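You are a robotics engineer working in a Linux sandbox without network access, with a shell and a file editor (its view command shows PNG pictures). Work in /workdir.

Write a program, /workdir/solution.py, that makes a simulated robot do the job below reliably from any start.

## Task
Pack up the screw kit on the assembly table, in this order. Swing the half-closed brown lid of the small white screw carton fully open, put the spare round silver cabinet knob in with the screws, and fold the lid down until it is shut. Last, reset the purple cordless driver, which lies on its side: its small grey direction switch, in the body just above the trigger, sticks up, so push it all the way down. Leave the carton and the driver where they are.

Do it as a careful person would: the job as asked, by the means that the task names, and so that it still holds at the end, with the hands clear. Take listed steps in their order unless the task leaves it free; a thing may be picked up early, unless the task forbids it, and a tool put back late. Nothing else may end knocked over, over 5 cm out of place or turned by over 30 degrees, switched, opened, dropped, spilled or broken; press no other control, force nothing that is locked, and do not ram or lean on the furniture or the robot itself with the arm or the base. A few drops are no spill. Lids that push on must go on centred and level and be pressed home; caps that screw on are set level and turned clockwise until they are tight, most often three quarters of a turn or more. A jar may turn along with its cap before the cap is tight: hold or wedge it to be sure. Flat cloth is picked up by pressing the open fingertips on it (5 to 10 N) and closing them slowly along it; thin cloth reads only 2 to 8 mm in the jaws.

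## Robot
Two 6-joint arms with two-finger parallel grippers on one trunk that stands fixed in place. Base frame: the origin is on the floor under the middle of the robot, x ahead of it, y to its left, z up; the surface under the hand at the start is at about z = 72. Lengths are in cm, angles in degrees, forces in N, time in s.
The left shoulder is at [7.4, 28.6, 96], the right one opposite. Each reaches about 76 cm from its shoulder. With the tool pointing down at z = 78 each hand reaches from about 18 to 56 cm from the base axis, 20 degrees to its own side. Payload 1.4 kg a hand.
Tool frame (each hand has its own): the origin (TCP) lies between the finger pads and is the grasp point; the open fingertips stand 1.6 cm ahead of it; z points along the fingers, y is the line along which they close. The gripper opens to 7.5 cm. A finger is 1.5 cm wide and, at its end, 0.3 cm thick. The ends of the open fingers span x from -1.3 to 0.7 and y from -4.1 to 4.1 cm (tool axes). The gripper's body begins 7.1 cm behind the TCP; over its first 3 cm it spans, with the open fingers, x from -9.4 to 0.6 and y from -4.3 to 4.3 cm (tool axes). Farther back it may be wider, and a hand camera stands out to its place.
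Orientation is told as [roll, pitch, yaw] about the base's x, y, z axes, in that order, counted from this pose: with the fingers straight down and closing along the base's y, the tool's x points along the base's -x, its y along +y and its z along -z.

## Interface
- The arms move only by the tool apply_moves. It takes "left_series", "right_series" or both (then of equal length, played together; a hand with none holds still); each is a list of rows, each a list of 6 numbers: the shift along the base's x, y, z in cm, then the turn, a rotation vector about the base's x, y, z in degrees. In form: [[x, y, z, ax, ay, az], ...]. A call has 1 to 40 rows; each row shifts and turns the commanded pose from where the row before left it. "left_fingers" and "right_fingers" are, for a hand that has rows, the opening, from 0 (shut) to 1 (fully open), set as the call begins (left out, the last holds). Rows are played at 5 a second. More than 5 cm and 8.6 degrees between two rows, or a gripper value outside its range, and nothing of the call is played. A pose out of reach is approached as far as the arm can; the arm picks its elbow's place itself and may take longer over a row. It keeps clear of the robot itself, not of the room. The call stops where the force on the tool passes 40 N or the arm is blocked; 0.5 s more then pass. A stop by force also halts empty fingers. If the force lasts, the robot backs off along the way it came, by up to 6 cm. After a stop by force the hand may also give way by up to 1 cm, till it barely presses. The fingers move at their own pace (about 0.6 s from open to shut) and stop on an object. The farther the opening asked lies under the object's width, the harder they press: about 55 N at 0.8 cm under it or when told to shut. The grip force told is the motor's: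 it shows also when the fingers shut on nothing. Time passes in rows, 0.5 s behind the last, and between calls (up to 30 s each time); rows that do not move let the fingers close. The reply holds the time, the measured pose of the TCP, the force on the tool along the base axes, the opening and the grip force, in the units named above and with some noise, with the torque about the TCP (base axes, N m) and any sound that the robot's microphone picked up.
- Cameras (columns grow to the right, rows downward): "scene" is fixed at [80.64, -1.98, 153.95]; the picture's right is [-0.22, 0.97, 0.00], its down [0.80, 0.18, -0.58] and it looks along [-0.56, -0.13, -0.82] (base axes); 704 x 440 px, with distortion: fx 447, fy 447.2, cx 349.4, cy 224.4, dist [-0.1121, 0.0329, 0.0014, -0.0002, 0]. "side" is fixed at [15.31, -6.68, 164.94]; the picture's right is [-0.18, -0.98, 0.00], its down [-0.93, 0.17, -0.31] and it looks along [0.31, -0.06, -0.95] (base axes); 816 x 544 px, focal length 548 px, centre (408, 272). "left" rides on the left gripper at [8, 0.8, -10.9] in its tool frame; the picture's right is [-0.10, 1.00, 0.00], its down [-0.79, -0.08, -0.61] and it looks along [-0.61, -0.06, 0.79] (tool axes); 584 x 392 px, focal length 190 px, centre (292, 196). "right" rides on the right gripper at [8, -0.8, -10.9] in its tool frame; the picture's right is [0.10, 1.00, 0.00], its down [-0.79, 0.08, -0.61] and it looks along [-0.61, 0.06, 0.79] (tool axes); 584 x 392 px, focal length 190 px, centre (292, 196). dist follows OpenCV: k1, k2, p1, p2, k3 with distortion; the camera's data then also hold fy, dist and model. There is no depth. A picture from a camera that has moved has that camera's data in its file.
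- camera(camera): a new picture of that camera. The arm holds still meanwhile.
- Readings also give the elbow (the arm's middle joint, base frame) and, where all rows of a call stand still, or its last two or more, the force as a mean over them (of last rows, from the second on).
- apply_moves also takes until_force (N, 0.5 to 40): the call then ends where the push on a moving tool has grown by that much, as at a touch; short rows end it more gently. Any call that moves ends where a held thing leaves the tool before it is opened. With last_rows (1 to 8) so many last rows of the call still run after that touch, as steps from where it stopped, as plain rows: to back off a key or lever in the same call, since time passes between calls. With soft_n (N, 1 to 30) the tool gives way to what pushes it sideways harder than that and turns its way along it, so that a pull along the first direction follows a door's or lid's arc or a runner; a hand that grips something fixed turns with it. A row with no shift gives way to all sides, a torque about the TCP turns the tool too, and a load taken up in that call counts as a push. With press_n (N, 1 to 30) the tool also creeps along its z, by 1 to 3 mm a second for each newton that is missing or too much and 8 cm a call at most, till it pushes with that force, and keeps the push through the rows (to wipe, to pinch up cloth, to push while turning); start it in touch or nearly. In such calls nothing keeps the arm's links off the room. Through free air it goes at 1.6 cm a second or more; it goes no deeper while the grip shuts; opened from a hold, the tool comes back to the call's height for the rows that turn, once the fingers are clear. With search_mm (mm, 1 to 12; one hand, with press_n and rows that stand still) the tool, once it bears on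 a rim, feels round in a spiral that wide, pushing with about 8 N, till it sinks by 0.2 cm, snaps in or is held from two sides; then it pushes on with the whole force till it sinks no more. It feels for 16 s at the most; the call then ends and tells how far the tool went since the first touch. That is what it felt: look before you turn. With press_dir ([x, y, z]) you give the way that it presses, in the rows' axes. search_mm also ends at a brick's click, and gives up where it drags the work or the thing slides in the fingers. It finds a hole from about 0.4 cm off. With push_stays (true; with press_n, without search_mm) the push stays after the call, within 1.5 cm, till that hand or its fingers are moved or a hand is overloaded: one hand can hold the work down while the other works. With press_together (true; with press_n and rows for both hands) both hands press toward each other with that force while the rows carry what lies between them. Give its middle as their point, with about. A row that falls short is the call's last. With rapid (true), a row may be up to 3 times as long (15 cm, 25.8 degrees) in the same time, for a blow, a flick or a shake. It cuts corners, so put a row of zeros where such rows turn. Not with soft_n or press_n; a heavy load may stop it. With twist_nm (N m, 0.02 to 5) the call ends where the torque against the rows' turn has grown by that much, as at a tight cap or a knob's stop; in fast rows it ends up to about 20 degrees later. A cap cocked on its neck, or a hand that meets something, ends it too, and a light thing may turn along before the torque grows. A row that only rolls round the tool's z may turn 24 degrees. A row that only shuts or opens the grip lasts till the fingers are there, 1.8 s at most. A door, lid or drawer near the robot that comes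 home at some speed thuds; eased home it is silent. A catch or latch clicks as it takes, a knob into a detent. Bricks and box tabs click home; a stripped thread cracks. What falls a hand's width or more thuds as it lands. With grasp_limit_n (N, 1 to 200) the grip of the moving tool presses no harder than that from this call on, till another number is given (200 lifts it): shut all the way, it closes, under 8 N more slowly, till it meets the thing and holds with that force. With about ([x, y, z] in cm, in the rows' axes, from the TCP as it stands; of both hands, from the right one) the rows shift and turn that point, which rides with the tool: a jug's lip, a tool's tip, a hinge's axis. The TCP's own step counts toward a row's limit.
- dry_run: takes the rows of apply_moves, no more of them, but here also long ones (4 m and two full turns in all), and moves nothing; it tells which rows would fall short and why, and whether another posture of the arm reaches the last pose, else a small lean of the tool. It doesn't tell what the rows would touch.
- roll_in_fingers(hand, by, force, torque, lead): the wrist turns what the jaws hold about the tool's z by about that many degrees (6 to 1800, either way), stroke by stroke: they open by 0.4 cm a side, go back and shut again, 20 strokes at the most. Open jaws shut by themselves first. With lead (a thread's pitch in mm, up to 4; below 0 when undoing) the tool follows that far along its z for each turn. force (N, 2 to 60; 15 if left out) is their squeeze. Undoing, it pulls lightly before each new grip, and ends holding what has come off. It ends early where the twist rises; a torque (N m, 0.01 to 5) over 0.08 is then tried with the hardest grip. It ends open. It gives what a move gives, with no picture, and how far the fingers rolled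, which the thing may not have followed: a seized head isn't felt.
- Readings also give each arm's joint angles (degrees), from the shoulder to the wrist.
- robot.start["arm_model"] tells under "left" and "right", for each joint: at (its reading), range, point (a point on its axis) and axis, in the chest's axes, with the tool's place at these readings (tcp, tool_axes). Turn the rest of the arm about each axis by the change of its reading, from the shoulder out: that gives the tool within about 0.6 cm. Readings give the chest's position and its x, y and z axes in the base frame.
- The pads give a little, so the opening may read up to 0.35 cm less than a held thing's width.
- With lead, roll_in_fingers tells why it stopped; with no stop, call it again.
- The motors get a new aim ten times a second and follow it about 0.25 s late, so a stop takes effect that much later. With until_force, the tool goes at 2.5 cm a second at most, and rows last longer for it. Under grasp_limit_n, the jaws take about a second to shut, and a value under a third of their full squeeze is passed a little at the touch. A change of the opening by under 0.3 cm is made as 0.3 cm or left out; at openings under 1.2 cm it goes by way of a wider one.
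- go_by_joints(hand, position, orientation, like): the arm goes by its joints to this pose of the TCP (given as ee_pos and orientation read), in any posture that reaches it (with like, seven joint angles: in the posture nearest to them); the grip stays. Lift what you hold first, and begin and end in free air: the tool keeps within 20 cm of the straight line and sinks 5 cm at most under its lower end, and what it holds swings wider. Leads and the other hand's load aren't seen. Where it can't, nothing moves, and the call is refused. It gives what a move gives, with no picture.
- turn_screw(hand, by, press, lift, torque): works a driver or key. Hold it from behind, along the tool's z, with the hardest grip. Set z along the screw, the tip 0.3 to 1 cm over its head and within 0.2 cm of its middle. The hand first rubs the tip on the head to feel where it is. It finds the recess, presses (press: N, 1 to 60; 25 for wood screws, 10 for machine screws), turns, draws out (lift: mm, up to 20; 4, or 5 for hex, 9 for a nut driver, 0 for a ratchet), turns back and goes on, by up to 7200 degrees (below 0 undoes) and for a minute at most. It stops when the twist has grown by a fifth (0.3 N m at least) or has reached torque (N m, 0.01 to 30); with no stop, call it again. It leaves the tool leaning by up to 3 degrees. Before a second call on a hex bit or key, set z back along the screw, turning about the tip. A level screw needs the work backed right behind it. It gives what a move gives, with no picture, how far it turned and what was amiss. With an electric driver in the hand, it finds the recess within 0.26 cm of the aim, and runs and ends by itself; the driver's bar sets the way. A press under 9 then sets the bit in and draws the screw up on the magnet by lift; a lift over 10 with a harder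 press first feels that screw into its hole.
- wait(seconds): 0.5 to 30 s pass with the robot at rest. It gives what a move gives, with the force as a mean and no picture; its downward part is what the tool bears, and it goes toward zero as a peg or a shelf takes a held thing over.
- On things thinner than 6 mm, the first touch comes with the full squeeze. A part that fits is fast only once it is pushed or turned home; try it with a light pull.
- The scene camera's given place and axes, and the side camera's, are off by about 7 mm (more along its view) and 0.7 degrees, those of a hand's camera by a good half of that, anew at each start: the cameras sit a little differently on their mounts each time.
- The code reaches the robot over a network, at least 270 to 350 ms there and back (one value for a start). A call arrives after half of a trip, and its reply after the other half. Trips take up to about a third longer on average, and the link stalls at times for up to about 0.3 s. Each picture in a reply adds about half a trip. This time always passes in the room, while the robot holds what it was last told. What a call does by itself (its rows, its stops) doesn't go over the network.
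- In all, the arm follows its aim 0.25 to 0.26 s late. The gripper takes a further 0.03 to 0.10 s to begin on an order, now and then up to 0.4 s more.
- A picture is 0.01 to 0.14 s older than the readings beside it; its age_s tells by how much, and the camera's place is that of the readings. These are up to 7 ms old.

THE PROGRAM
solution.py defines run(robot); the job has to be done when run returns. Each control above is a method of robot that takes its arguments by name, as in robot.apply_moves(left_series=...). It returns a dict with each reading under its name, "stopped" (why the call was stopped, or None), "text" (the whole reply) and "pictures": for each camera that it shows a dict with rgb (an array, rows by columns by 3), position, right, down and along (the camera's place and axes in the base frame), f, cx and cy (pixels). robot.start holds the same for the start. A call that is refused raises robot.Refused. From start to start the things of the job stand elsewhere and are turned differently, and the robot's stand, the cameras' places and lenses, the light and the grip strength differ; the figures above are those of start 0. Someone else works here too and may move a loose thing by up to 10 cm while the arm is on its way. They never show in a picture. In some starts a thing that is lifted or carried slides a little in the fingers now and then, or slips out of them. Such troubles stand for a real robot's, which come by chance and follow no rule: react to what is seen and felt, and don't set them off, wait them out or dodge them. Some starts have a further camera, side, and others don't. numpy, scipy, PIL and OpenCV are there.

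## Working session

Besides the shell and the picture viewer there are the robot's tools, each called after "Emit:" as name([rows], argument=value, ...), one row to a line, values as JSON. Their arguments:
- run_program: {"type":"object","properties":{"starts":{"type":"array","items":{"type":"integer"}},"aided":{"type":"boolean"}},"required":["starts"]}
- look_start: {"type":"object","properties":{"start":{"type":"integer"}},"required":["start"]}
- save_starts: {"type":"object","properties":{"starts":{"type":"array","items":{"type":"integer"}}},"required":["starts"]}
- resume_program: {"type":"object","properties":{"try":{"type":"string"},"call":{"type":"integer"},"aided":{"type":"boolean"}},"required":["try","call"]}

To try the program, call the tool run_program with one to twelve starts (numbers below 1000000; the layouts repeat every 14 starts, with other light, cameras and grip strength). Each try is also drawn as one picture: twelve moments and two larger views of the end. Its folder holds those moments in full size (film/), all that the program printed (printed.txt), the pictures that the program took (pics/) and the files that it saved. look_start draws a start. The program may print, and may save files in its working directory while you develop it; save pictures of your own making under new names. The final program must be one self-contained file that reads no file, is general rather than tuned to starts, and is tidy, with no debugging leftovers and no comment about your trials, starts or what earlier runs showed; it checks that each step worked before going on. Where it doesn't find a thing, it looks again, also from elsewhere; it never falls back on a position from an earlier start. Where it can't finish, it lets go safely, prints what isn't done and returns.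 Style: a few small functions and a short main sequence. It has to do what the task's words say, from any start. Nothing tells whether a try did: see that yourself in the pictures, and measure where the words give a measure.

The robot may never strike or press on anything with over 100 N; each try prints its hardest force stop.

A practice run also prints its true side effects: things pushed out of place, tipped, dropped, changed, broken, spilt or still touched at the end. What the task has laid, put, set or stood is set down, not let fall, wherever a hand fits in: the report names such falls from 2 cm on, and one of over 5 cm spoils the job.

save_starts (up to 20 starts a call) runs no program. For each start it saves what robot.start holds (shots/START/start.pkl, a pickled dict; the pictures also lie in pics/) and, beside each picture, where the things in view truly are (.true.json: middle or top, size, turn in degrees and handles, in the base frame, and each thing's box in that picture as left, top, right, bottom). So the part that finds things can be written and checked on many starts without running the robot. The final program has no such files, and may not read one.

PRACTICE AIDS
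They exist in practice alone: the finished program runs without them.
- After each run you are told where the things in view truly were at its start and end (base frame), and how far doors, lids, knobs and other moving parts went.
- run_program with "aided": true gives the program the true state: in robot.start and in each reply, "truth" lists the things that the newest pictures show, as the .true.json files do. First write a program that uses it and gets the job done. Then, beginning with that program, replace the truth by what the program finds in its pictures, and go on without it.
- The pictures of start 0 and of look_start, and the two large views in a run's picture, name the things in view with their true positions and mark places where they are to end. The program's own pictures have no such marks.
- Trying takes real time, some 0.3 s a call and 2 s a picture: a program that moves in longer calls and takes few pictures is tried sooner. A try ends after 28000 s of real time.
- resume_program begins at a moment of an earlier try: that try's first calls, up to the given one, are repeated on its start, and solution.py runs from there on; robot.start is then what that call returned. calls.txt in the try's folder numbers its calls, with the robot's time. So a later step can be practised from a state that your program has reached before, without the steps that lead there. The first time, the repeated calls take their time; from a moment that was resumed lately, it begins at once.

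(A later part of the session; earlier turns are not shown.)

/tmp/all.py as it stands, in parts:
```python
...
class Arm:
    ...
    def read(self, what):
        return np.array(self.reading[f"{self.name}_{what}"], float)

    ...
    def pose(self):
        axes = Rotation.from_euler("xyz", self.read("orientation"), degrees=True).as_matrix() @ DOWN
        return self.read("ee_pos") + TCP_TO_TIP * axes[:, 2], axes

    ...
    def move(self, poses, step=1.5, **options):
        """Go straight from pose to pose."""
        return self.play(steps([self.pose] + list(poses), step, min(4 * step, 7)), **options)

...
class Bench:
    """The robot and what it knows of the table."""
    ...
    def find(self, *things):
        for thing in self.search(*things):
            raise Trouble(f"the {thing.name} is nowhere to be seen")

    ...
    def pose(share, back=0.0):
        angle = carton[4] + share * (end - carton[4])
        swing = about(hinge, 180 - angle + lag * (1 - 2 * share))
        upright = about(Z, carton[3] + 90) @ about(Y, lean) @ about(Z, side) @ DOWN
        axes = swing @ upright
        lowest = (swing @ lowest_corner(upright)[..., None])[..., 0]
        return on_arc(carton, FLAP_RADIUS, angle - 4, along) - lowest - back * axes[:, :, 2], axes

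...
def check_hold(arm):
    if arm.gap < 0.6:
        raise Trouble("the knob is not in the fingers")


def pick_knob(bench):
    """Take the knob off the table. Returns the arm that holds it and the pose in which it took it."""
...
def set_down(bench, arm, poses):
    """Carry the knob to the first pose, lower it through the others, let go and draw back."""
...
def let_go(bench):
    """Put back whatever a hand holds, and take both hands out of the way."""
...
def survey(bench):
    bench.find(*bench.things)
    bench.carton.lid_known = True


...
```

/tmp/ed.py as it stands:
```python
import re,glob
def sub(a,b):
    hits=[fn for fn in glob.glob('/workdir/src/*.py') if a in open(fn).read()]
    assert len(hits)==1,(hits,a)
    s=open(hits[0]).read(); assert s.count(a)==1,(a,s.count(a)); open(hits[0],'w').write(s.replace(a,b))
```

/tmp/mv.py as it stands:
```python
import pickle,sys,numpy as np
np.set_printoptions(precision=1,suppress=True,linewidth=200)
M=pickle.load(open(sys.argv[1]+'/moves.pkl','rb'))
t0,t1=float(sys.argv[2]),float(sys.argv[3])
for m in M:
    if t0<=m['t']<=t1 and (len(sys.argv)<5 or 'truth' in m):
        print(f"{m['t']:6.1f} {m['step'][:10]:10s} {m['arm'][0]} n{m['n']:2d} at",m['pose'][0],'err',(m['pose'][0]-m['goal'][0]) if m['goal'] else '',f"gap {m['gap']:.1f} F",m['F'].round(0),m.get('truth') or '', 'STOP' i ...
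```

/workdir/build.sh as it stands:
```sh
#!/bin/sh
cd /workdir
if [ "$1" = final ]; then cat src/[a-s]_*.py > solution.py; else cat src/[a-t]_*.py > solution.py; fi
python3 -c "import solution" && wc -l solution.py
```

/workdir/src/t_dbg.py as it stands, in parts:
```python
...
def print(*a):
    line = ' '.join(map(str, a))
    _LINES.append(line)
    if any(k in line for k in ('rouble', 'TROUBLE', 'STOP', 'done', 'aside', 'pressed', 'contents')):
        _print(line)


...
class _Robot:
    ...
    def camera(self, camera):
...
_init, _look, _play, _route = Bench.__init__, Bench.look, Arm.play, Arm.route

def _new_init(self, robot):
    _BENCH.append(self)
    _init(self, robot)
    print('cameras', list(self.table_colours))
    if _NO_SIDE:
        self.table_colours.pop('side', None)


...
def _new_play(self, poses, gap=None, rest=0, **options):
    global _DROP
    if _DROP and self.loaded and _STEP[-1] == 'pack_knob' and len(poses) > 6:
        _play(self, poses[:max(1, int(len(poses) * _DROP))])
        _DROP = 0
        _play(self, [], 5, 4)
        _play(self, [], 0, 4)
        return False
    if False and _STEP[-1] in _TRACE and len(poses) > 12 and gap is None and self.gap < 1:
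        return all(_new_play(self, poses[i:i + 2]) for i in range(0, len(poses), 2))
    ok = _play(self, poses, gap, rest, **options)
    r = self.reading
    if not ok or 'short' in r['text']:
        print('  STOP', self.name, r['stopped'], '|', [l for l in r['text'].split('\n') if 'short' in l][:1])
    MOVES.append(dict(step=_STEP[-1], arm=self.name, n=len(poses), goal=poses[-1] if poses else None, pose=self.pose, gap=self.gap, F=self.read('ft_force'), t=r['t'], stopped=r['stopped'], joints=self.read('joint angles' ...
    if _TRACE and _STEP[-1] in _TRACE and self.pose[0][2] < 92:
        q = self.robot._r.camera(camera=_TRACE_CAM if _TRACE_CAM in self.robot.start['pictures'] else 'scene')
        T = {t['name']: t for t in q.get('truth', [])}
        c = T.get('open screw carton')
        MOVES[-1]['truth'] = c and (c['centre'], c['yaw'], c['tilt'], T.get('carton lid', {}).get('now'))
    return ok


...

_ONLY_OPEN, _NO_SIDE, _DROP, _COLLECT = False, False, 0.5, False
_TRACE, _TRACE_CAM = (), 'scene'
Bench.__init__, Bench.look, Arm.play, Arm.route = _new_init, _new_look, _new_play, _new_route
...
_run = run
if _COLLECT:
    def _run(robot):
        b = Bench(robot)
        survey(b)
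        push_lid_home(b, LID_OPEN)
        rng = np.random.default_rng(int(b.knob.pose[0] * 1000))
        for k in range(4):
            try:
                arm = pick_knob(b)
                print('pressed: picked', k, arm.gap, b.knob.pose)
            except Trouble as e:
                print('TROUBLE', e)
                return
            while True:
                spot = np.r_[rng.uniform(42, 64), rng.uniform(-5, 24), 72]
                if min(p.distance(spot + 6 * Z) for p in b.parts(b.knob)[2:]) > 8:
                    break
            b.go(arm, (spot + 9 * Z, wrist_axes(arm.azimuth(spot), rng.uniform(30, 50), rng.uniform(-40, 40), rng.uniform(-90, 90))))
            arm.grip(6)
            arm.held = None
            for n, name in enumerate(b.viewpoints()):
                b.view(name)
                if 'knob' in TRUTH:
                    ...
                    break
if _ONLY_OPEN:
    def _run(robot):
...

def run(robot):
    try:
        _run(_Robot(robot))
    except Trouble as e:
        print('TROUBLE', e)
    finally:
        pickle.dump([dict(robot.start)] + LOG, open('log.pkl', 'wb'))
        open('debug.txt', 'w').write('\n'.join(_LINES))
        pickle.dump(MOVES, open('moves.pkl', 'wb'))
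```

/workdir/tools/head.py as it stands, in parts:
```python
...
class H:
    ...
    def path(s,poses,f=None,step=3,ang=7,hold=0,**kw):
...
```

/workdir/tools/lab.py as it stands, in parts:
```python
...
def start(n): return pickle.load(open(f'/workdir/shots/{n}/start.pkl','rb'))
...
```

View /workdir/runs/024_start4/film.png

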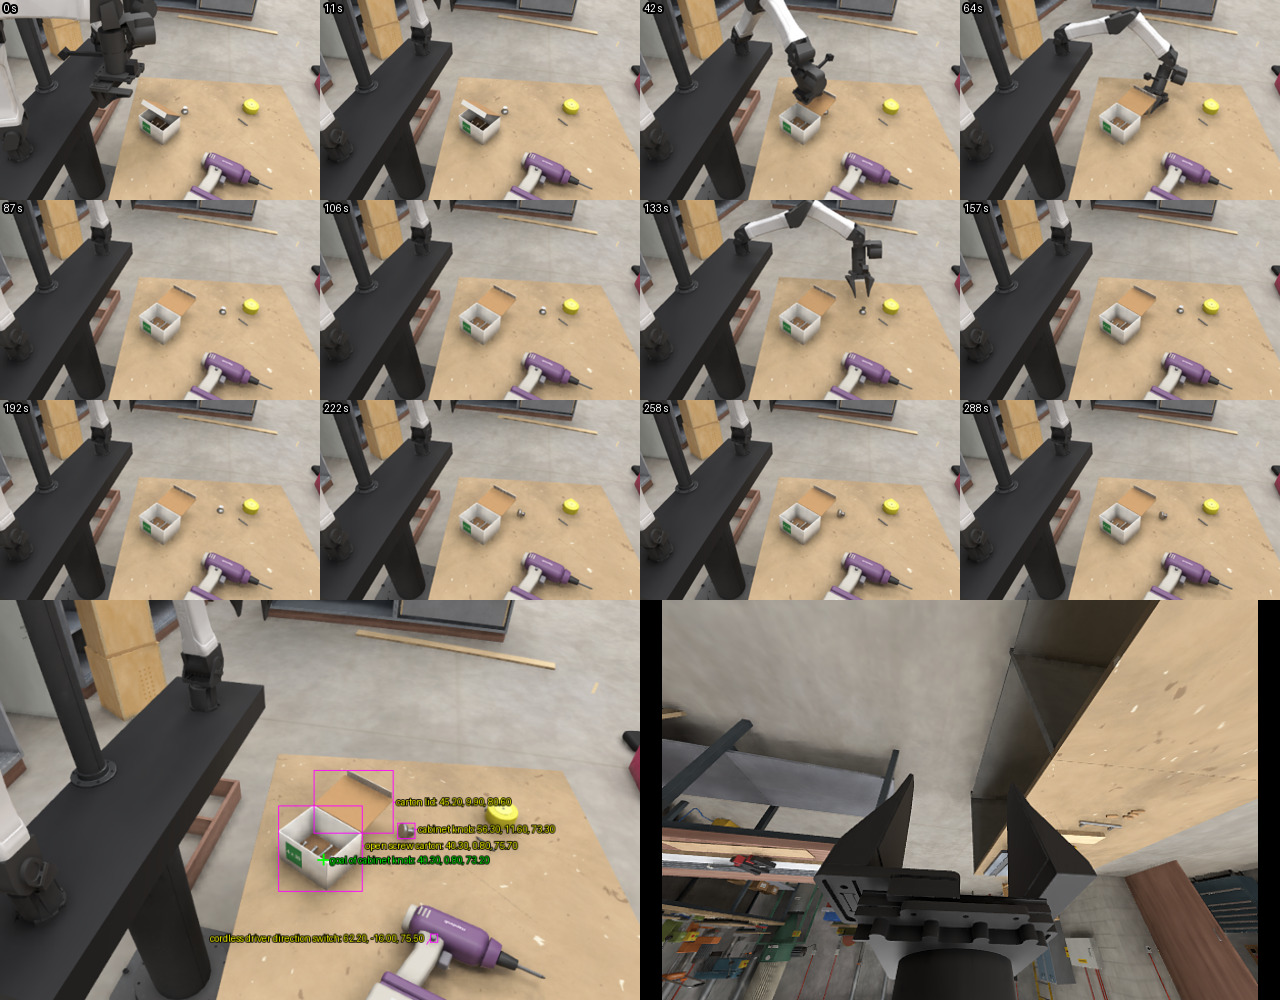

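```bash
cd /workdir && python3 /tmp/mv.py runs/024_start4 56 79; python3 /tmp/mv.py runs/024_start4 130 147; python3 /tmp/mv.py runs/024_start4 198 214;  python3 /tmp/mv.py runs/024_start4 262 280; sed -n '30,42p' runs/024_start4/calls.txt | cut -c1-260; cat runs/024_start4/printed.txt | tail -5
```

```text
  60.1 pick_knob  l n42 at [48.7 16.3 78.4] err [ 0.2 -0.   0.7] gap 5.2 F [ 0. -1.  1.]  
  62.8 pick_knob  l n 4 at [48.8 14.  75.7] err [-0.1  0.2 -0.1] gap 5.2 F [-6.  0.  1.]  
  64.4 pick_knob  l n 3 at [48.6 12.3 73.9] err [ 0.3 -0.   0. ] gap 5.2 F [1. 0. 1.]  
  65.6 pick_knob  l n 1 at [48.3 12.3 73.8] err [ 0.   0.  -0.1] gap 5.2 F [2. 2. 0.]  
  68.5 pick_knob  l n 0 at [48.  12.1 73.8] err  gap 1.6 F [-3. -0.  0.]  
  70.8 pick_knob  l n 7 at [49.4 15.2 78. ] err [-0.1 -0.2 -0.6] gap 1.6 F [-3. -2. -0.]  
 133.3 pick_knob  l n33 at [62.9 19.  78.5] err [-0.2  0.3  0.2] gap 5.2 F [-6.  1.  1.]  
 135.9 pick_knob  l n 4 at [64.6 17.1 76.3] err [ 0.4 -0.   0.3] gap 5.2 F [-3.  1.  2.]  
 137.1 pick_knob  l n 1 at [63.8 17.1 75.1] err [-0.4  0.  -0.9] gap 5.2 F [-10.   1.   1.]  
 138.3 pick_knob  l n 1 at [64.5 17.1 76.3] err [ 0.3 -0.1  0.3] gap 5.2 F [-5.  0.  1.]  
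 139.9 pick_knob  l n 3 at [64.5 16.1 74.1] err [-0.2 -0.   0.3] gap 5.2 F [-7.  1.  2.]  
 141.2 pick_knob  l n 1 at [64.9 16.  73.9] err [ 0.2 -0.1  0.2] gap 5.2 F [-7.  1.  2.]  
 144.0 pick_knob  l n 0 at [65.2 15.9 74. ] err  gap 1.6 F [3. 0. 1.]  
 146.6 pick_knob  l n 7 at [63.2 17.6 77. ] err [-0.4 -0.5 -2.2] gap 0.0 F [-1.  0.  1.]  STOP
 201.7 pick_knob  l n32 at [62.  19.3 78.4] err [-0.   0.1  0.1] gap 5.2 F [-5. -0.  1.]  
 204.5 pick_knob  l n 4 at [63.4 17.5 76.2] err [ 0.1 -0.   0.1] gap 5.2 F [-14.  -1.   2.]  
 206.2 pick_knob  l n 3 at [63.7 16.7 73.8] err [-0.   0.1  0.1] gap 5.2 F [-8.  0.  2.]  
 208.8 pick_knob  l n 0 at [63.8 16.6 73.9] err  gap 1.6 F [-5.  0.  1.]  
 211.0 pick_knob  l n 7 at [62.4 18.1 77.8] err [-0.5 -0.3 -1.5] gap 1.6 F [ 4. -1. -1.]  
 213.3 pack_knob  l n15 at [63.  10.4 86.3] err [23.5  9.6  2.2] gap 0.0 F [-13.   2.  -1.]  STOP
 267.3 pick_knob  l n32 at [54.3 13.8 77.8] err [0.2 0.1 0.2] gap 5.2 F [-8.  2.  1.]  
 269.9 pick_knob  l n 4 at [55.7 12.9 74.9] err [-0.  -0.1  0.1] gap 5.2 F [-6.  0.  1.]  
 271.5 pick_knob  l n 3 at [55.7 12.7 72.5] err [-0.1  0.2  0.2] gap 5.2 F [-3.  2.  3.]  
 272.7 pick_knob  l n 1 at [55.7 12.7 72.5] err [-0.1  0.2  0.2] gap 5.2 F [5. 1. 4.]  
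 273.9 pick_knob  l n 1 at [55.7 12.7 72.5] err [-0.1  0.2  0.2] gap 5.2 F [-4.  3.  4.]  
 276.2 pick_knob  l n 0 at [55.8 12.5 72.4] err  gap 3.5 F [-1.  2.  4.]  
 278.9 pick_knob  l n 7 at [55.3 12.9 76.2] err [-0.4 -0.6 -2. ] gap 0.4 F [-10.   0.  -0.]  STOP
30 87.2 s camera
31 95.4 s apply_moves
32 95.7 s camera
33 98.3 s apply_moves
34 98.6 s camera
35 106.1 s apply_moves
36 114.2 s apply_moves
37 114.5 s camera
38 123.1 s apply_moves
39 123.4 s camera
40 133.3 s apply_moves
41 133.6 s camera
42 135.9 s apply_moves
   contents 0.4
   contents 0.4
  STOP left stopped in row 7 (left hand): the held thing left the tool; the commanded pose is now the measured one | []
Trouble: the knob is not in the fingers.
Not done: put the knob in, shut the lid, reset the switch.
```

```bash
cd /workdir && ls runs | tr '\n' ' '; python3 - <<'E'
import pickle,glob,numpy as np
for d in sorted(glob.glob('runs/01[3-9]*')+glob.glob('runs/02*')):
    try: M=pickle.load(open(d+'/moves.pkl','rb'))
    except: continue
    g=[]
    for i,m in enumerate(M):
        if m['step']=='pick_knob' and m['n']==0:
            seq=[m['gap']]
            for k in M[i+1:]:
                if k['n']==0 or k['gap']<0.6: 
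                    if k['gap']<0.6: seq.append(0)
                    break
                seq.append(k['gap'])
            g.append(f"{seq[0]:.2f}>{seq[-1]:.2f}")
    print(d[5:],g)
E
python3 - <<'E'
import sys; sys.path.insert(0,'/tmp')
from ed import *
sub("= False, False, 0.5, False","= False, False, 0, False")
sub("options=options))","options=options, grip=float(self.read('grasp_force')), text=r['text']))")
E
cd /workdir; ./build.sh
```

```text
002_start0 003_start0 004_start0 005_start0 006_start0 007_start1 007_start3 007_start6 007_start8 008_start0 009_start0 010_start0 010_start1 010_start10 010_start12 010_start19 010_start7 011_start13 011_start15 011_start16 011_start7 012_start1 012_start11 012_start9 013_start1 013_start11 013_start9 014_start9 015_start9 016_start100 016_start101 016_start102 016_start103 016_start98 017_start104 017_start105 017_start106 017_start108 017_start110 017_start111 018_start106 018_start108 019_start108 020_start106 020_start108 020_start11 021_start100 021_start103 021_start108 021_start11 022_start100 022_start103 022_start108 022_start11 023_start112 023_start115 023_start124 024_start103 024_start11 024_start4 024_start5 014_start9 ['1.61>1.61', '1.61>1.61']
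016_start100 ['1.68>1.68']
016_start101 ['1.67>1.65']
016_start102 ['1.62>1.62', '1.65>1.59']
016_start103 ['1.67>1.64']
016_start98 ['1.63>1.63']
017_start104 ['1.63>1.60']
017_start105 ['1.65>1.67']
017_start106 ['1.62>1.62']
017_start108 ['1.62>1.62']
017_start110 ['1.67>1.67']
017_start111 ['1.66>1.66']
018_start106 ['1.53>1.53']
018_start108 ['1.62>1.62']
019_start108 []
020_start106 []
020_start108 []
020_start11 []
021_start100 ['1.68>7.50']
021_start103 []
021_start108 []
021_start11 []
022_start100 ['1.66>5.13', '1.68>1.68']
022_start103 ['1.64>7.49']
022_start108 ['1.62>5.21', '1.60>1.60']
022_start11 ['2.77>7.49']
023_start112 ['1.63>1.57']
023_start115 ['1.67>1.64', '1.12>1.12']
023_start124 ['1.66>1.69', '2.91>2.91', '1.66>1.66', '1.64>1.62']
024_start103 ['1.66>1.66', '1.66>7.51']
024_start11 ['1.68>5.19', '1.68>1.68']
024_start4 ['1.59>5.16', '1.62>0.00', '1.62>0.00', '3.48>0.00']
024_start5 ['1.62>5.10', '1.68>1.68']
1477 solution.py
```

Emit:
run_program(starts=[4], aided=true)

```text
start 4: the program ran to its end; ended at 240 s after 99 calls; force stops 0; side effects: none; picture: runs/025_start4/film.png
truly, at the start (base frame, cm): carton lid middle [40.6, 1.4, 83.1], turned to 39.8 degrees (shut 0.0, open 170.0); cabinet knob middle [48.4, 13.1, 73.3], turned -68.0 degrees; open screw carton middle [40.2, 0.7, 75.7], turned 61.0 degrees; cordless driver direction switch middle [62.2, -16.0, 75.5], slid to 0.8 (shut 0.0, open 0.8); carcass screw middle [35.8, 1.6, 72.8], turned 68.0 degrees; carcass screw middle [38.0, 1.0, 72.8], turned 63.0 degrees; carcass screw middle [40.7, 2.0, 72.8], turned 59.0 degrees; carcass screw middle [41.6, -1.1, 72.8], turned 67.0 degrees; carcass screw middle [44.5, -0.6, 72.8], turned 68.0 degrees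; battery pack middle [59.0, -29.7, 75.7], turned -18.0 degrees; cordless driver middle [63.5, -19.2, 75.2], turned -18.0 degrees; cordless driver trigger middle [64.4, -18.3, 75.1], slid to -0.0 (shut 0.0, open 0.8)
truly, at the end (base frame, cm): carton lid middle [39.8, 0.3, 79.6], turned to -0.0 degrees (shut 0.0, open 170.0); cabinet knob middle [39.3, -0.9, 74.0], turned -54.0 degrees; open screw carton middle [40.0, 0.7, 75.7], turned 62.0 degrees; cordless driver direction switch middle [62.2, -16.0, 74.7], slid to -0.0 (shut 0.0, open 0.8)
truly, parts that move: carton lid turns from 0 (shut) to 170 (open) degrees: 39.8 at the start, -0 to 170 on the way, -0 at the end; cordless driver direction switch slides from 0 (shut) to 8 (open) mm: 8 at the start, -0 to 8 on the way, -0 at the end; cordless driver trigger slides from 0 (shut) to 8 (open) mm: -0 at the start, -0 to -0 on the way, -0 at the end; cordless driver chuck turns from 0 (shut) to 360 (open) degrees: -0 at the start, -0 to -0 on the way, -0 at the end
move_knob_aside 10.9
   contents 1.5231546211727818
   pressed [ 0.07  0.19 -0.07] [-1. -1. 13.]
All done.
```

```bash
cd /workdir && python3 - <<'E'
s=open('src/t_dbg.py').read()
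a=s.index('if _COLLECT:'); b=s.index('if _ONLY_OPEN:')
s=s[:a]+'''if _COLLECT:
    def _run(robot):
        b = Bench(robot)
        survey(b)
        out = []
        for k in range(8):
            try:
                if b.knob.pose is None:
                    b.find(b.knob)
                arm = pick_knob(b)
                g = arm.gap
                tip, axes = arm.pose
                arm.move([(tip + 3 * Z + 3 * Y, axes), (tip + 3 * Z - 1 * Y, axes), (tip, axes)], 0.5)
                check_hold(arm)
                out.append(f"{b.knob.pose[4]:.0f}:{g:.2f}>{arm.gap:.2f}/{arm.read('grasp_force'):.0f}")
                tip, axes = arm.taken_at
                set_down(b, arm, [(tip - back * axes[:, 2] + 0.1 * Z, axes) for back in (5, 1.5, 0)])
            except Trouble as e:
                out.append(str(e))
                let_go(b)
        print('done', out)
'''+s[b:]
s=s.replace("= False, False, 0, False","= False, False, 0, True")
open('src/t_dbg.py','w').write(s)
E
./build.sh; grep -v "carton\|driver" runs/024_start103/debug.txt | cut -c1-130 | head -70
```

```text
1472 solution.py
cameras ['scene', 'right', 'left', 'side']
  #1 scene knob [57.8  2.  72.  -0.1 -0. ] c0.75 e0.88 err [ 0.2 -1.2 -0.  -0.1 -0. ]
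sweep_lid 11.0
pack_knob 45.5
pick_knob 45.5
  #6 left knob NOT SEEN [1.   0.05 0.17]
  #7 scene knob NOT SEEN [1.   0.43 0.16]
  #8 side knob NOT SEEN [1.   0.39 0.08]
  #9 right knob NOT SEEN [1.   0.45 0.25]
  #10 left knob NOT SEEN [0.88 0.51 0.38]
  #11 right knob NOT SEEN [1.   0.47 0.22]
  #12 left knob NOT SEEN [0.84 0.54 0.3 ]
  #13 right knob NOT SEEN [1.   0.44 0.44]
  #14 left knob NOT SEEN [0.88 0.53 0.  ]
  #15 left knob NOT SEEN [0.79 0.57 0.08]
  #16 right knob NOT SEEN [0.71 0.57 0.3 ]
  #17 left knob NOT SEEN [0.44 0.56 0.  ]
  #18 right knob NOT SEEN [1.   0.26 0.41]
  #19 left knob NOT SEEN [1.   0.45 0.27]
  #20 right knob NOT SEEN [0.71 0.58 0.22]
Trouble: the knob is gone from its place.
let_go 269.8
pack_knob 288.4
knob_packed 288.4
   contents 0.4
   contents 0.4
  #25 scene knob NOT SEEN [1.   0.42 0.16]
  #26 side knob NOT SEEN [1.   0.42 0.42]
  #27 right knob NOT SEEN [1.   0.45 0.17]
  #28 left knob NOT SEEN [0.91 0.47 0.23]
  #29 right knob NOT SEEN [1.   0.42 0.13]
  #30 left knob NOT SEEN [0.85 0.53 0.3 ]
  #31 right knob NOT SEEN [1.   0.44 0.34]
  #32 left knob NOT SEEN [0.9  0.45 0.44]
  #33 left knob NOT SEEN [0.81 0.52 0.09]
  #34 right knob NOT SEEN [0.66 0.6  0.35]
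  #35 left knob NOT SEEN [0.55 0.46 0.  ]
  #36 right knob NOT SEEN [1.   0.33 0.39]
  #37 left knob NOT SEEN [1.   0.43 0.28]
  #38 right knob NOT SEEN [0.85 0.57 0.21]
raise_lid 507.4
sweep_lid 537.7
  #43 scene knob NOT SEEN [0.52 0.66 0.68]
  #44 side knob [48.9 -0.8 72.   4.1  0. ] c0.85 e0.90 err [-1.   0.1 -0.   4.1  0. ]
move_knob_aside 585.8
pick_knob 585.8
  #46 left knob [49.9 -0.9 71.8  0.5 -0. ] c0.84 e0.77 err [-0.   0.  -0.2  0.5 -0. ]
set_down 609.9
  #47 left knob [49.6 13.2 71.7  0.6  0. ] c0.80 e0.82 err [ 0.1  0.1 -0.3  0.6  0. ]
sweep_lid 623.4
pick_knob 661.5
  #50 left knob [49.4 13.2 72.   0.7  0. ] c0.81 e0.79 err [-0.1  0.1  0.   0.7  0. ]
Trouble: the left hand was held up on its way.
let_go 696.2
let_go 888.3
let_go 1080.7
Not done: put the knob in, shut the lid, reset the switch.
```

Emit:
run_program(starts=[4,18], aided=true)

```text
start 4: the program ran to its end; ended at 273 s after 126 calls; force stops 0; side effects: none; picture: runs/026_start4/film.png
truly, at the start (base frame, cm): carton lid middle [40.6, 1.4, 83.1], turned to 39.8 degrees (shut 0.0, open 170.0); cabinet knob middle [48.4, 13.1, 73.3], turned -68.0 degrees; open screw carton middle [40.2, 0.7, 75.7], turned 61.0 degrees; cordless driver direction switch middle [62.2, -16.0, 75.5], slid to 0.8 (shut 0.0, open 0.8); carcass screw middle [35.8, 1.6, 72.8], turned 68.0 degrees; carcass screw middle [38.0, 1.0, 72.8], turned 63.0 degrees; carcass screw middle [40.7, 2.0, 72.8], turned 59.0 degrees; carcass screw middle [41.6, -1.1, 72.8], turned 67.0 degrees; carcass screw middle [44.5, -0.6, 72.8], turned 68.0 degrees; battery pack middle [59.0, -29.7, 75.7], turned -18.0 degrees; cordless driver middle [63.5, -19.2, 75.2], turned -18.0 degrees; cordless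 driver trigger middle [64.4, -18.3, 75.1], slid to -0.0 (shut 0.0, open 0.8)
truly, at the end (base frame, cm): carton lid middle [40.6, 1.4, 83.1], turned to 39.8 degrees (shut 0.0, open 170.0); cabinet knob middle [48.5, 13.1, 73.3], turned -72.0 degrees; open screw carton middle [40.2, 0.7, 75.7], turned 61.0 degrees; cordless driver direction switch middle [62.2, -16.0, 75.5], slid to 0.8 (shut 0.0, open 0.8); carcass screw middle [40.7, 2.0, 72.8], turned 59.0 degrees; carcass screw middle [38.0, 1.0, 72.8], turned 63.0 degrees; carcass screw middle [35.8, 1.6, 72.8], turned 68.0 degrees; driver bit middle [72.5, 12.5, 72.3], turned 138.0 degrees; tape measure middle [75.9, 21.1, 73.7], turned 130.0 degrees; cordless driver middle [63.5, -19.2, 75.2], turned -18.0 degrees; cordless driver trigger middle [64.4, -18.3, 75.1], slid to -0.0 (shut 0.0, open 0.8); cordless driver chuck middle [74.5, -16.5, 74.9], turned to -0.0 degrees (shut 0.0, open 360.0); battery pack middle [59.0, -29.7, 75.7], turned -18.0 degrees
truly, parts that move: carton lid turns from 0 (shut) to 170 (open) degrees: 39.8 at the start, 39.8 to 39.8 on the way, 39.8 at the end; cordless driver direction switch slides from 0 (shut) to 8 (open) mm: 8 at the start, 8 to 8 on the way, 8 at the end; cordless driver trigger slides from 0 (shut) to 8 (open) mm: -0 at the start, -0 to -0 on the way, -0 at the end; cordless driver chuck turns from 0 (shut) to 360 (open) degrees: -0 at the start, -0 to -0 on the way, -0 at the end
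done ['-0:1.65>1.65/38', '0:1.65>1.65/38', '0:1.68>1.68/37', '0:1.65>1.65/38', '0:1.65>1.65/38', '0:1.65>1.62/40', '0:1.65>1.68/38', '0:1.65>1.65/36']

start 18: the program ran to its end; ended at 278 s after 124 calls; force stops 0; side effects: none; picture: runs/026_start18/film.png
truly, at the start (base frame, cm): carton lid middle [40.6, 1.4, 83.1], turned to 39.8 degrees (shut 0.0, open 170.0); cabinet knob middle [48.4, 13.1, 73.3], turned -68.0 degrees; open screw carton middle [40.2, 0.7, 75.7], turned 61.0 degrees; cordless driver direction switch middle [62.2, -16.0, 75.5], slid to 0.8 (shut 0.0, open 0.8); carcass screw middle [35.8, 1.6, 72.8], turned 68.0 degrees; carcass screw middle [38.0, 1.0, 72.8], turned 63.0 degrees; carcass screw middle [40.7, 2.0, 72.8], turned 59.0 degrees; carcass screw middle [41.6, -1.1, 72.8], turned 67.0 degrees; carcass screw middle [44.5, -0.6, 72.8], turned 68.0 degrees; battery pack middle [59.0, -29.7, 75.7], turned -18.0 degrees; cordless driver middle [63.5, -19.2, 75.2], turned -18.0 degrees; cordless driver trigger middle [64.4, -18.3, 75.1], slid to -0.0 (shut 0.0, open 0.8)
truly, at the end (base frame, cm): carton lid middle [40.6, 1.4, 83.1], turned to 39.8 degrees (shut 0.0, open 170.0); cabinet knob middle [48.3, 13.4, 73.3], turned -71.0 degrees; open screw carton middle [40.2, 0.7, 75.7], turned 61.0 degrees; cordless driver direction switch middle [62.2, -16.0, 75.5], slid to 0.8 (shut 0.0, open 0.8); carcass screw middle [40.7, 2.0, 72.8], turned 59.0 degrees; carcass screw middle [41.6, -1.1, 72.8], turned 67.0 degrees; carcass screw middle [38.0, 1.0, 72.8], turned 63.0 degrees; carcass screw middle [35.8, 1.6, 72.8], turned 68.0 degrees; driver bit middle [72.5, 12.5, 72.3], turned 138.0 degrees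; tape measure middle [75.9, 21.1, 73.7], turned 130.0 degrees; cordless driver middle [63.5, -19.2, 75.2], turned -18.0 degrees; cordless driver trigger middle [64.4, -18.3, 75.1], slid to -0.0 (shut 0.0, open 0.8); cordless driver chuck middle [74.5, -16.5, 74.9], turned to -0.0 degrees (shut 0.0, open 360.0); battery pack middle [59.0, -29.7, 75.7], turned -18.0 degrees
truly, parts that move: carton lid turns from 0 (shut) to 170 (open) degrees: 39.8 at the start, 39.8 to 39.8 on the way, 39.8 at the end; cordless driver direction switch slides from 0 (shut) to 8 (open) mm: 8 at the start, 8 to 8 on the way, 8 at the end; cordless driver trigger slides from 0 (shut) to 8 (open) mm: -0 at the start, -0 to -0 on the way, -0 at the end; cordless driver chuck turns from 0 (shut) to 360 (open) degrees: -0 at the start, -0 to -0 on the way, -0 at the end
done ['0:1.63>1.63/39', '0:1.66>1.61/37', '0:1.66>1.66/36', '0:1.66>1.66/39', '0:1.66>1.66/38', '0:1.66>1.66/38', '0:1.66>1.66/37', '0:1.68>1.68/37']
```

View /workdir/runs/024_start103/film.png

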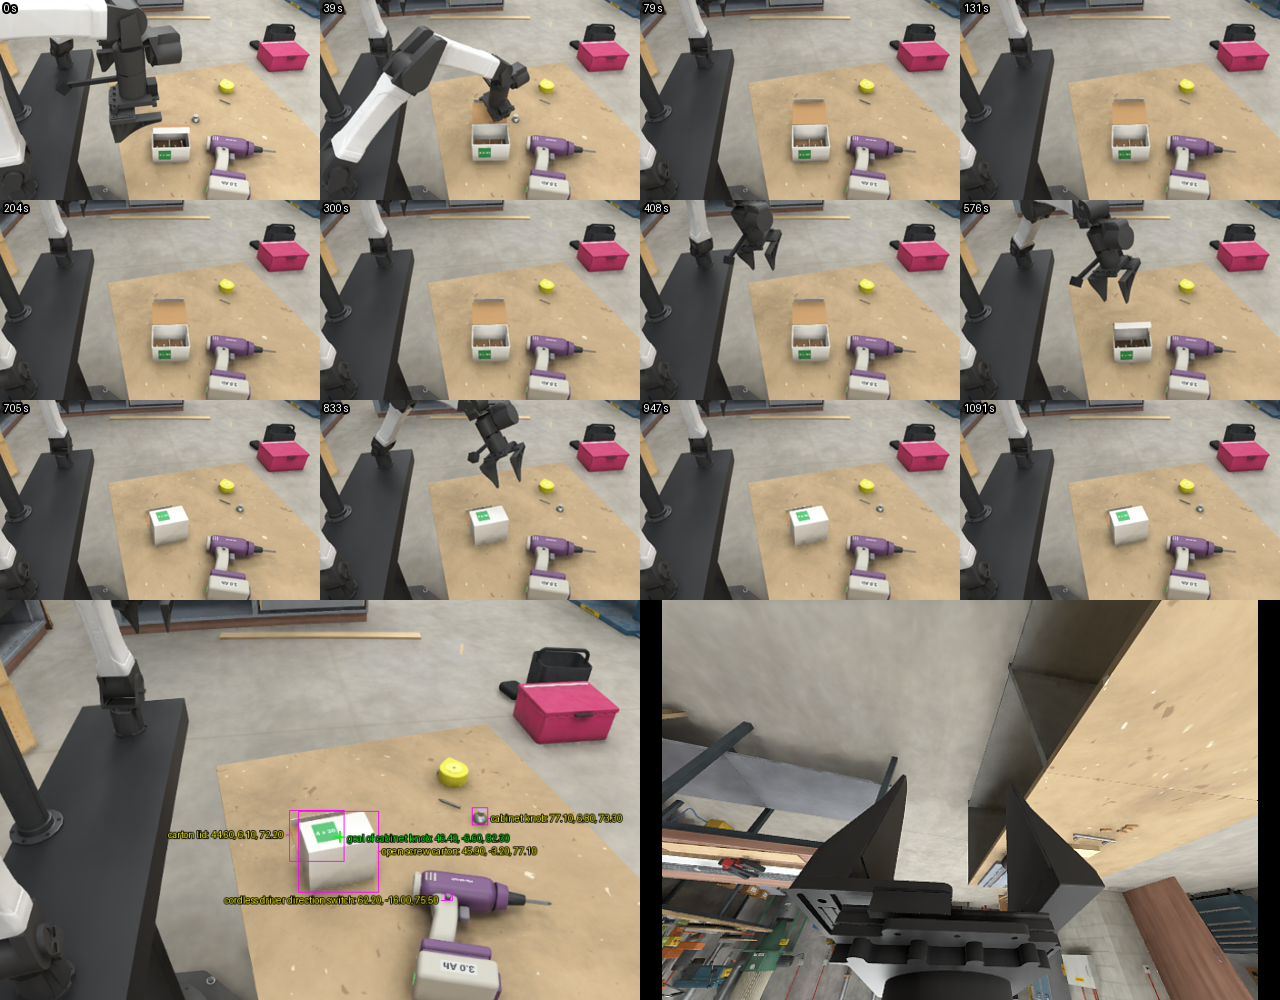

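```bash
cd /workdir && python3 /tmp/mv.py runs/024_start103 660 715; awk '$2>675 && $2<712' runs/024_start103/calls.txt; python3 - <<'E'
import pickle
L=pickle.load(open('/workdir/runs/024_start103/log.pkl','rb'))
for i in (48,49,50,51):
    print(i,L[i].get('t'),[(t['name'],t['centre'],t.get('tilt'),t.get('now')) for t in L[i]['truth'] if 'carton' in t['name'] or 'knob' in t['name']], L[i]['known'])
E
```

```text
 661.5 sweep_lid  r n 8 at [ 41.8 -11.1  91.2] err [0.3 0.1 0.6] gap 7.5 F [4. 1. 0.]  
 669.0 pick_knob  r n25 at [ 10.5 -54.7  98.3] err [ 0.2 -0.1 -0. ] gap 7.5 F [ 1. -2. -1.]  
 676.6 pick_knob  l n30 at [49.  12.7 78.7] err [-0.2 -0.6  0.5] gap 5.4 F [-8.  3. -0.]  
 679.2 pick_knob  l n 3 at [49.3 13.  76.4] err [ 0.2 -0.3  0.3] gap 5.4 F [-2.  0.  2.]  
 680.5 pick_knob  l n 1 at [49.1 13.2 76. ] err [ 0.  -0.  -0.1] gap 5.4 F [-0. -0.  2.]  
 682.3 pick_knob  l n 3 at [49.1 13.3 73.6] err [ 0.   0.1 -0. ] gap 5.4 F [-2. -1.  1.]  
 685.2 pick_knob  l n 0 at [49.1 13.5 73.3] err  gap 1.7 F [ 6. -3.  2.]  
 687.5 pick_knob  l n 7 at [48.4 13.6 78.1] err [-0.7  0.4 -1.4] gap 1.7 F [-3.  1. -3.]  
 704.6 let_go     l n34 at [10.3 54.9 99.1] err [-0.   0.4  0.8] gap 7.5 F [1. 3. 3.]  
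 714.7 find       r n28 at [42.9 -5.9 96.7] err [-0.3 -0.1  0.5] gap 7.5 F [-3. -3. -2.]  
162 676.6 s apply_moves
163 677.0 s camera
164 679.2 s apply_moves
165 680.5 s apply_moves
166 682.3 s apply_moves
167 685.2 s apply_moves
168 687.5 s apply_moves
169 691.3 s apply_moves
170 693.3 s apply_moves
171 696.2 s apply_moves
172 704.6 s apply_moves
173 705.0 s camera
174 706.5 s camera
48 None [('carton lid', [46.1, -9.1, 83.7], None, 48.5), ('cabinet knob', [49.5, 13.1, 73.3], 0, None), ('open screw carton', [45.9, -10.5, 75.7], 0, None)] {'carton': array([ 45.30984333,  -9.56759645,  71.77552197, 265.32574578,
        47.66692807]), 'knob': array([4.95550174e+01, 1.32364368e+01, 7.17321826e+01, 6.40449742e-01,
       2.26178843e-08]), 'driver': array([ 61.4720115 , -16.09503346,  71.95657076, 342.14079645,
         0.7999955 ])}
49 None [('carton lid', [46.3, -0.5, 80.6], None, 170.0), ('cabinet knob', [49.5, 13.1, 73.3], 0, None), ('open screw carton', [46.2, -10.9, 75.7], 0, None)] {'carton': array([ 46.089661  , -10.01429085,  72.11736664, 265.70198538,
       170.        ]), 'knob': array([4.95550174e+01, 1.32364368e+01, 7.17321826e+01, 6.40449742e-01,
       2.26178843e-08]), 'driver': array([ 61.4720115 , -16.09503346,  71.95657076, 342.14079645,
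         0.7999955 ])}
50 None [('carton lid', [46.3, -0.5, 80.6], None, 170.0), ('cabinet knob', [49.5, 13.1, 73.3], 0, None), ('open screw carton', [46.2, -10.9, 75.7], 0, None)] {'carton': array([ 46.58351872, -10.56983025,  72.38977602, 270.7392591 ,
       170.        ]), 'knob': array([4.95550174e+01, 1.32364368e+01, 7.17321826e+01, 6.40449742e-01,
       2.26178843e-08]), 'driver': array([ 61.4720115 , -16.09503346,  71.95657076, 342.14079645,
         0.7999955 ])}
51 None [('carton lid', [44.6, 6.2, 72.2], None, 91.0), ('cabinet knob', [77.1, 6.8, 73.3], 0, None), ('open screw carton', [45.9, -3.2, 77.1], 89, None)] {'carton': array([ 46.58351872, -10.56983025,  72.38977602, 270.7392591 ,
       170.        ]), 'knob': None, 'driver': array([ 61.4720115 , -16.09503346,  71.95657076, 342.14079645,
         0.7999955 ])}
```

```bash
cd /workdir && python3 - <<'E'
s=open('src/t_dbg.py').read()
s=s.replace('''def run(robot):
    try:
        _run(_Robot(robot))''','''def run(robot):
    wrapped = _Robot(robot)
    if len(robot.start['pictures']) < 2:
        old = pickle.load(open(_RESUME + '/log.pkl', 'rb'))[0]
        now = robot.wait(seconds=0.5)
        wrapped.start = {**old, **{k: v for k, v in now.items() if k != 'pictures'}}
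        for name in ('left', 'right'):
            wrapped.start['pictures'][name] = robot.camera(camera=name)['pictures'][name] if 0 else old['pictures'][name]
        global _OLD
        _OLD = old
    try:
        _run(wrapped)''')
s=s.replace('''    _init(self, robot)
''','''    if _OLD:
        now, robot.start = robot.start, _OLD
        _init(self, robot)
        for arm in self.arms:
            arm.reading = now
    else:
        _init(self, robot)
''')
s=s.replace("_TRACE, _TRACE_CAM","_OLD, _RESUME = None, '/workdir/runs/024_start4'\n_TRACE, _TRACE_CAM")
s=s.replace('''        survey(b)
        out = []''','''        if _OLD:
            b.carton.pose = np.array([40.3, 0.8, 72, 242, 170.])
        survey(b)
        out = []''')
s=s.replace('''                g = arm.gap
''','''                g = arm.gap
                print('pressed', b.knob.pose, arm.taken_at[0])
''')
open('src/t_dbg.py','w').write(s)
E
./build.sh
```

```text
1491 solution.py
```

Emit:
resume_program(try="024_start4", call=39, aided=true)

```text
start 4: the program ran to its end; ended at 413 s after 122 calls; force stops 0; side effects: none; picture: runs/027_start4/film.png
truly, at the start (base frame, cm): carton lid middle [40.6, 1.4, 83.1], turned to 39.8 degrees (shut 0.0, open 170.0); cabinet knob middle [48.4, 13.1, 73.3], turned -68.0 degrees; open screw carton middle [40.2, 0.7, 75.7], turned 61.0 degrees; cordless driver direction switch middle [62.2, -16.0, 75.5], slid to 0.8 (shut 0.0, open 0.8); carcass screw middle [35.8, 1.6, 72.8], turned 68.0 degrees; carcass screw middle [38.0, 1.0, 72.8], turned 63.0 degrees; carcass screw middle [40.7, 2.0, 72.8], turned 59.0 degrees; carcass screw middle [41.6, -1.1, 72.8], turned 67.0 degrees; carcass screw middle [44.5,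 -0.6, 72.8], turned 68.0 degrees; battery pack middle [59.0, -29.7, 75.7], turned -18.0 degrees; cordless driver middle [63.5, -19.2, 75.2], turned -18.0 degrees; cordless driver trigger middle [64.4, -18.3, 75.1], slid to -0.0 (shut 0.0, open 0.8)
truly, at the end (base frame, cm): carton lid middle [45.2, 9.9, 80.6], turned to 170.0 degrees (shut 0.0, open 170.0); cabinet knob middle [67.5, 25.1, 73.3], turned -66.0 degrees; open screw carton middle [40.3, 0.8, 75.7], turned 62.0 degrees; cordless driver direction switch middle [62.2, -16.0, 75.5], slid to 0.8 (shut 0.0, open 0.8); tape measure middle [75.9, 21.1, 73.7], turned 130.0 degrees; driver bit middle [72.5, 12.5, 72.3], turned 138.0 degrees; carcass screw middle [40.8, 2.1, 72.8], turned 60.0 degrees; carcass screw middle [38.1, 1.0, 72.8], turned 64.0 degrees; carcass screw middle [35.9, 1.6, 72.8], turned 68.0 degrees; cordless driver middle [63.5, -19.2, 75.2], turned -18.0 degrees; cordless driver chuck middle [74.5, -16.5, 74.9], turned to -0.0 degrees (shut 0.0, open 360.0); cordless driver trigger middle [64.4, -18.3, 75.1], slid to -0.0 (shut 0.0, open 0.8)
truly, parts that move: carton lid turns from 0 (shut) to 170 (open) degrees: 39.8 at the start, 39.8 to 170 on the way, 170 at the end; cordless driver direction switch slides from 0 (shut) to 8 (open) mm: 8 at the start, 8 to 8 on the way, 8 at the end; cordless driver trigger slides from 0 (shut) to 8 (open) mm: -0 at the start, -0 to -0 on the way, -0 at the end; cordless driver chuck turns from 0 (shut) to 360 (open) degrees: -0 at the start, -0 to -0 on the way, -0 at the end
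  STOP left stopped in row 6 (left hand): the held thing left the tool; the commanded pose is now the measured one | []
pressed [64.21 16.98 72.21  0.15 -0.  ] [64.53 15.98 73.89]
pressed [64.55 17.33 72.1   0.09 -0.  ] [64.95 16.61 74.01]
  STOP left stopped in row 7 (left hand): the held thing left the tool; the commanded pose is now the measured one | []
pressed [67.6  25.48 71.83  2.02 -0.  ] [68.3  26.08 73.57]
pressed [66.93 25.26 72.32  1.72 -0.  ] [67.36 25.14 74.31]
pressed [67.6  25.67 71.76  1.84 -0.  ] [68.46 26.25 73.52]
pressed [66.92 25.34 72.24  1.59 -0.  ] [67.29 25.34 74.19]
done ['the knob is not in the fingers', '-0:1.62>1.62/40', '-0:1.62>1.62/38', 'the knob is not in the fingers', '-0:1.62>1.62/37', '-0:1.65>1.65/39', '-0:1.62>1.62/37', '-0:1.65>1.65/39']
```

```bash
cd /workdir && python3 - <<'E'
s=open('src/t_dbg.py').read()
s=s.replace('''                tip, axes = arm.taken_at
                set_down(b, arm, [(tip - back * axes[:, 2] + 0.1 * Z, axes) for back in (5, 1.5, 0)])''','''                r = robot._r.camera(camera=arm.name)
                t = [t for t in r['truth'] if t['name'] == 'cabinet knob']
                if t:
                    print('pressed   in hand', (t[0]['centre'] - arm.pose[0]) @ arm.pose[1], t[0]['tilt'], arm.read('joint angles'))
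                tip, axes = arm.taken_at
                tip = tip + (np.array([64.2, 16.6, 0]) - b.knob.pose[:3]) * [1, 1, 0]
                set_down(b, arm, [(tip - back * axes[:, 2] + 0.1 * Z, axes) for back in (5, 1.5, 0)])''')
open('src/t_dbg.py','w').write(s)
E
./build.sh
```

```text
1496 solution.py
```

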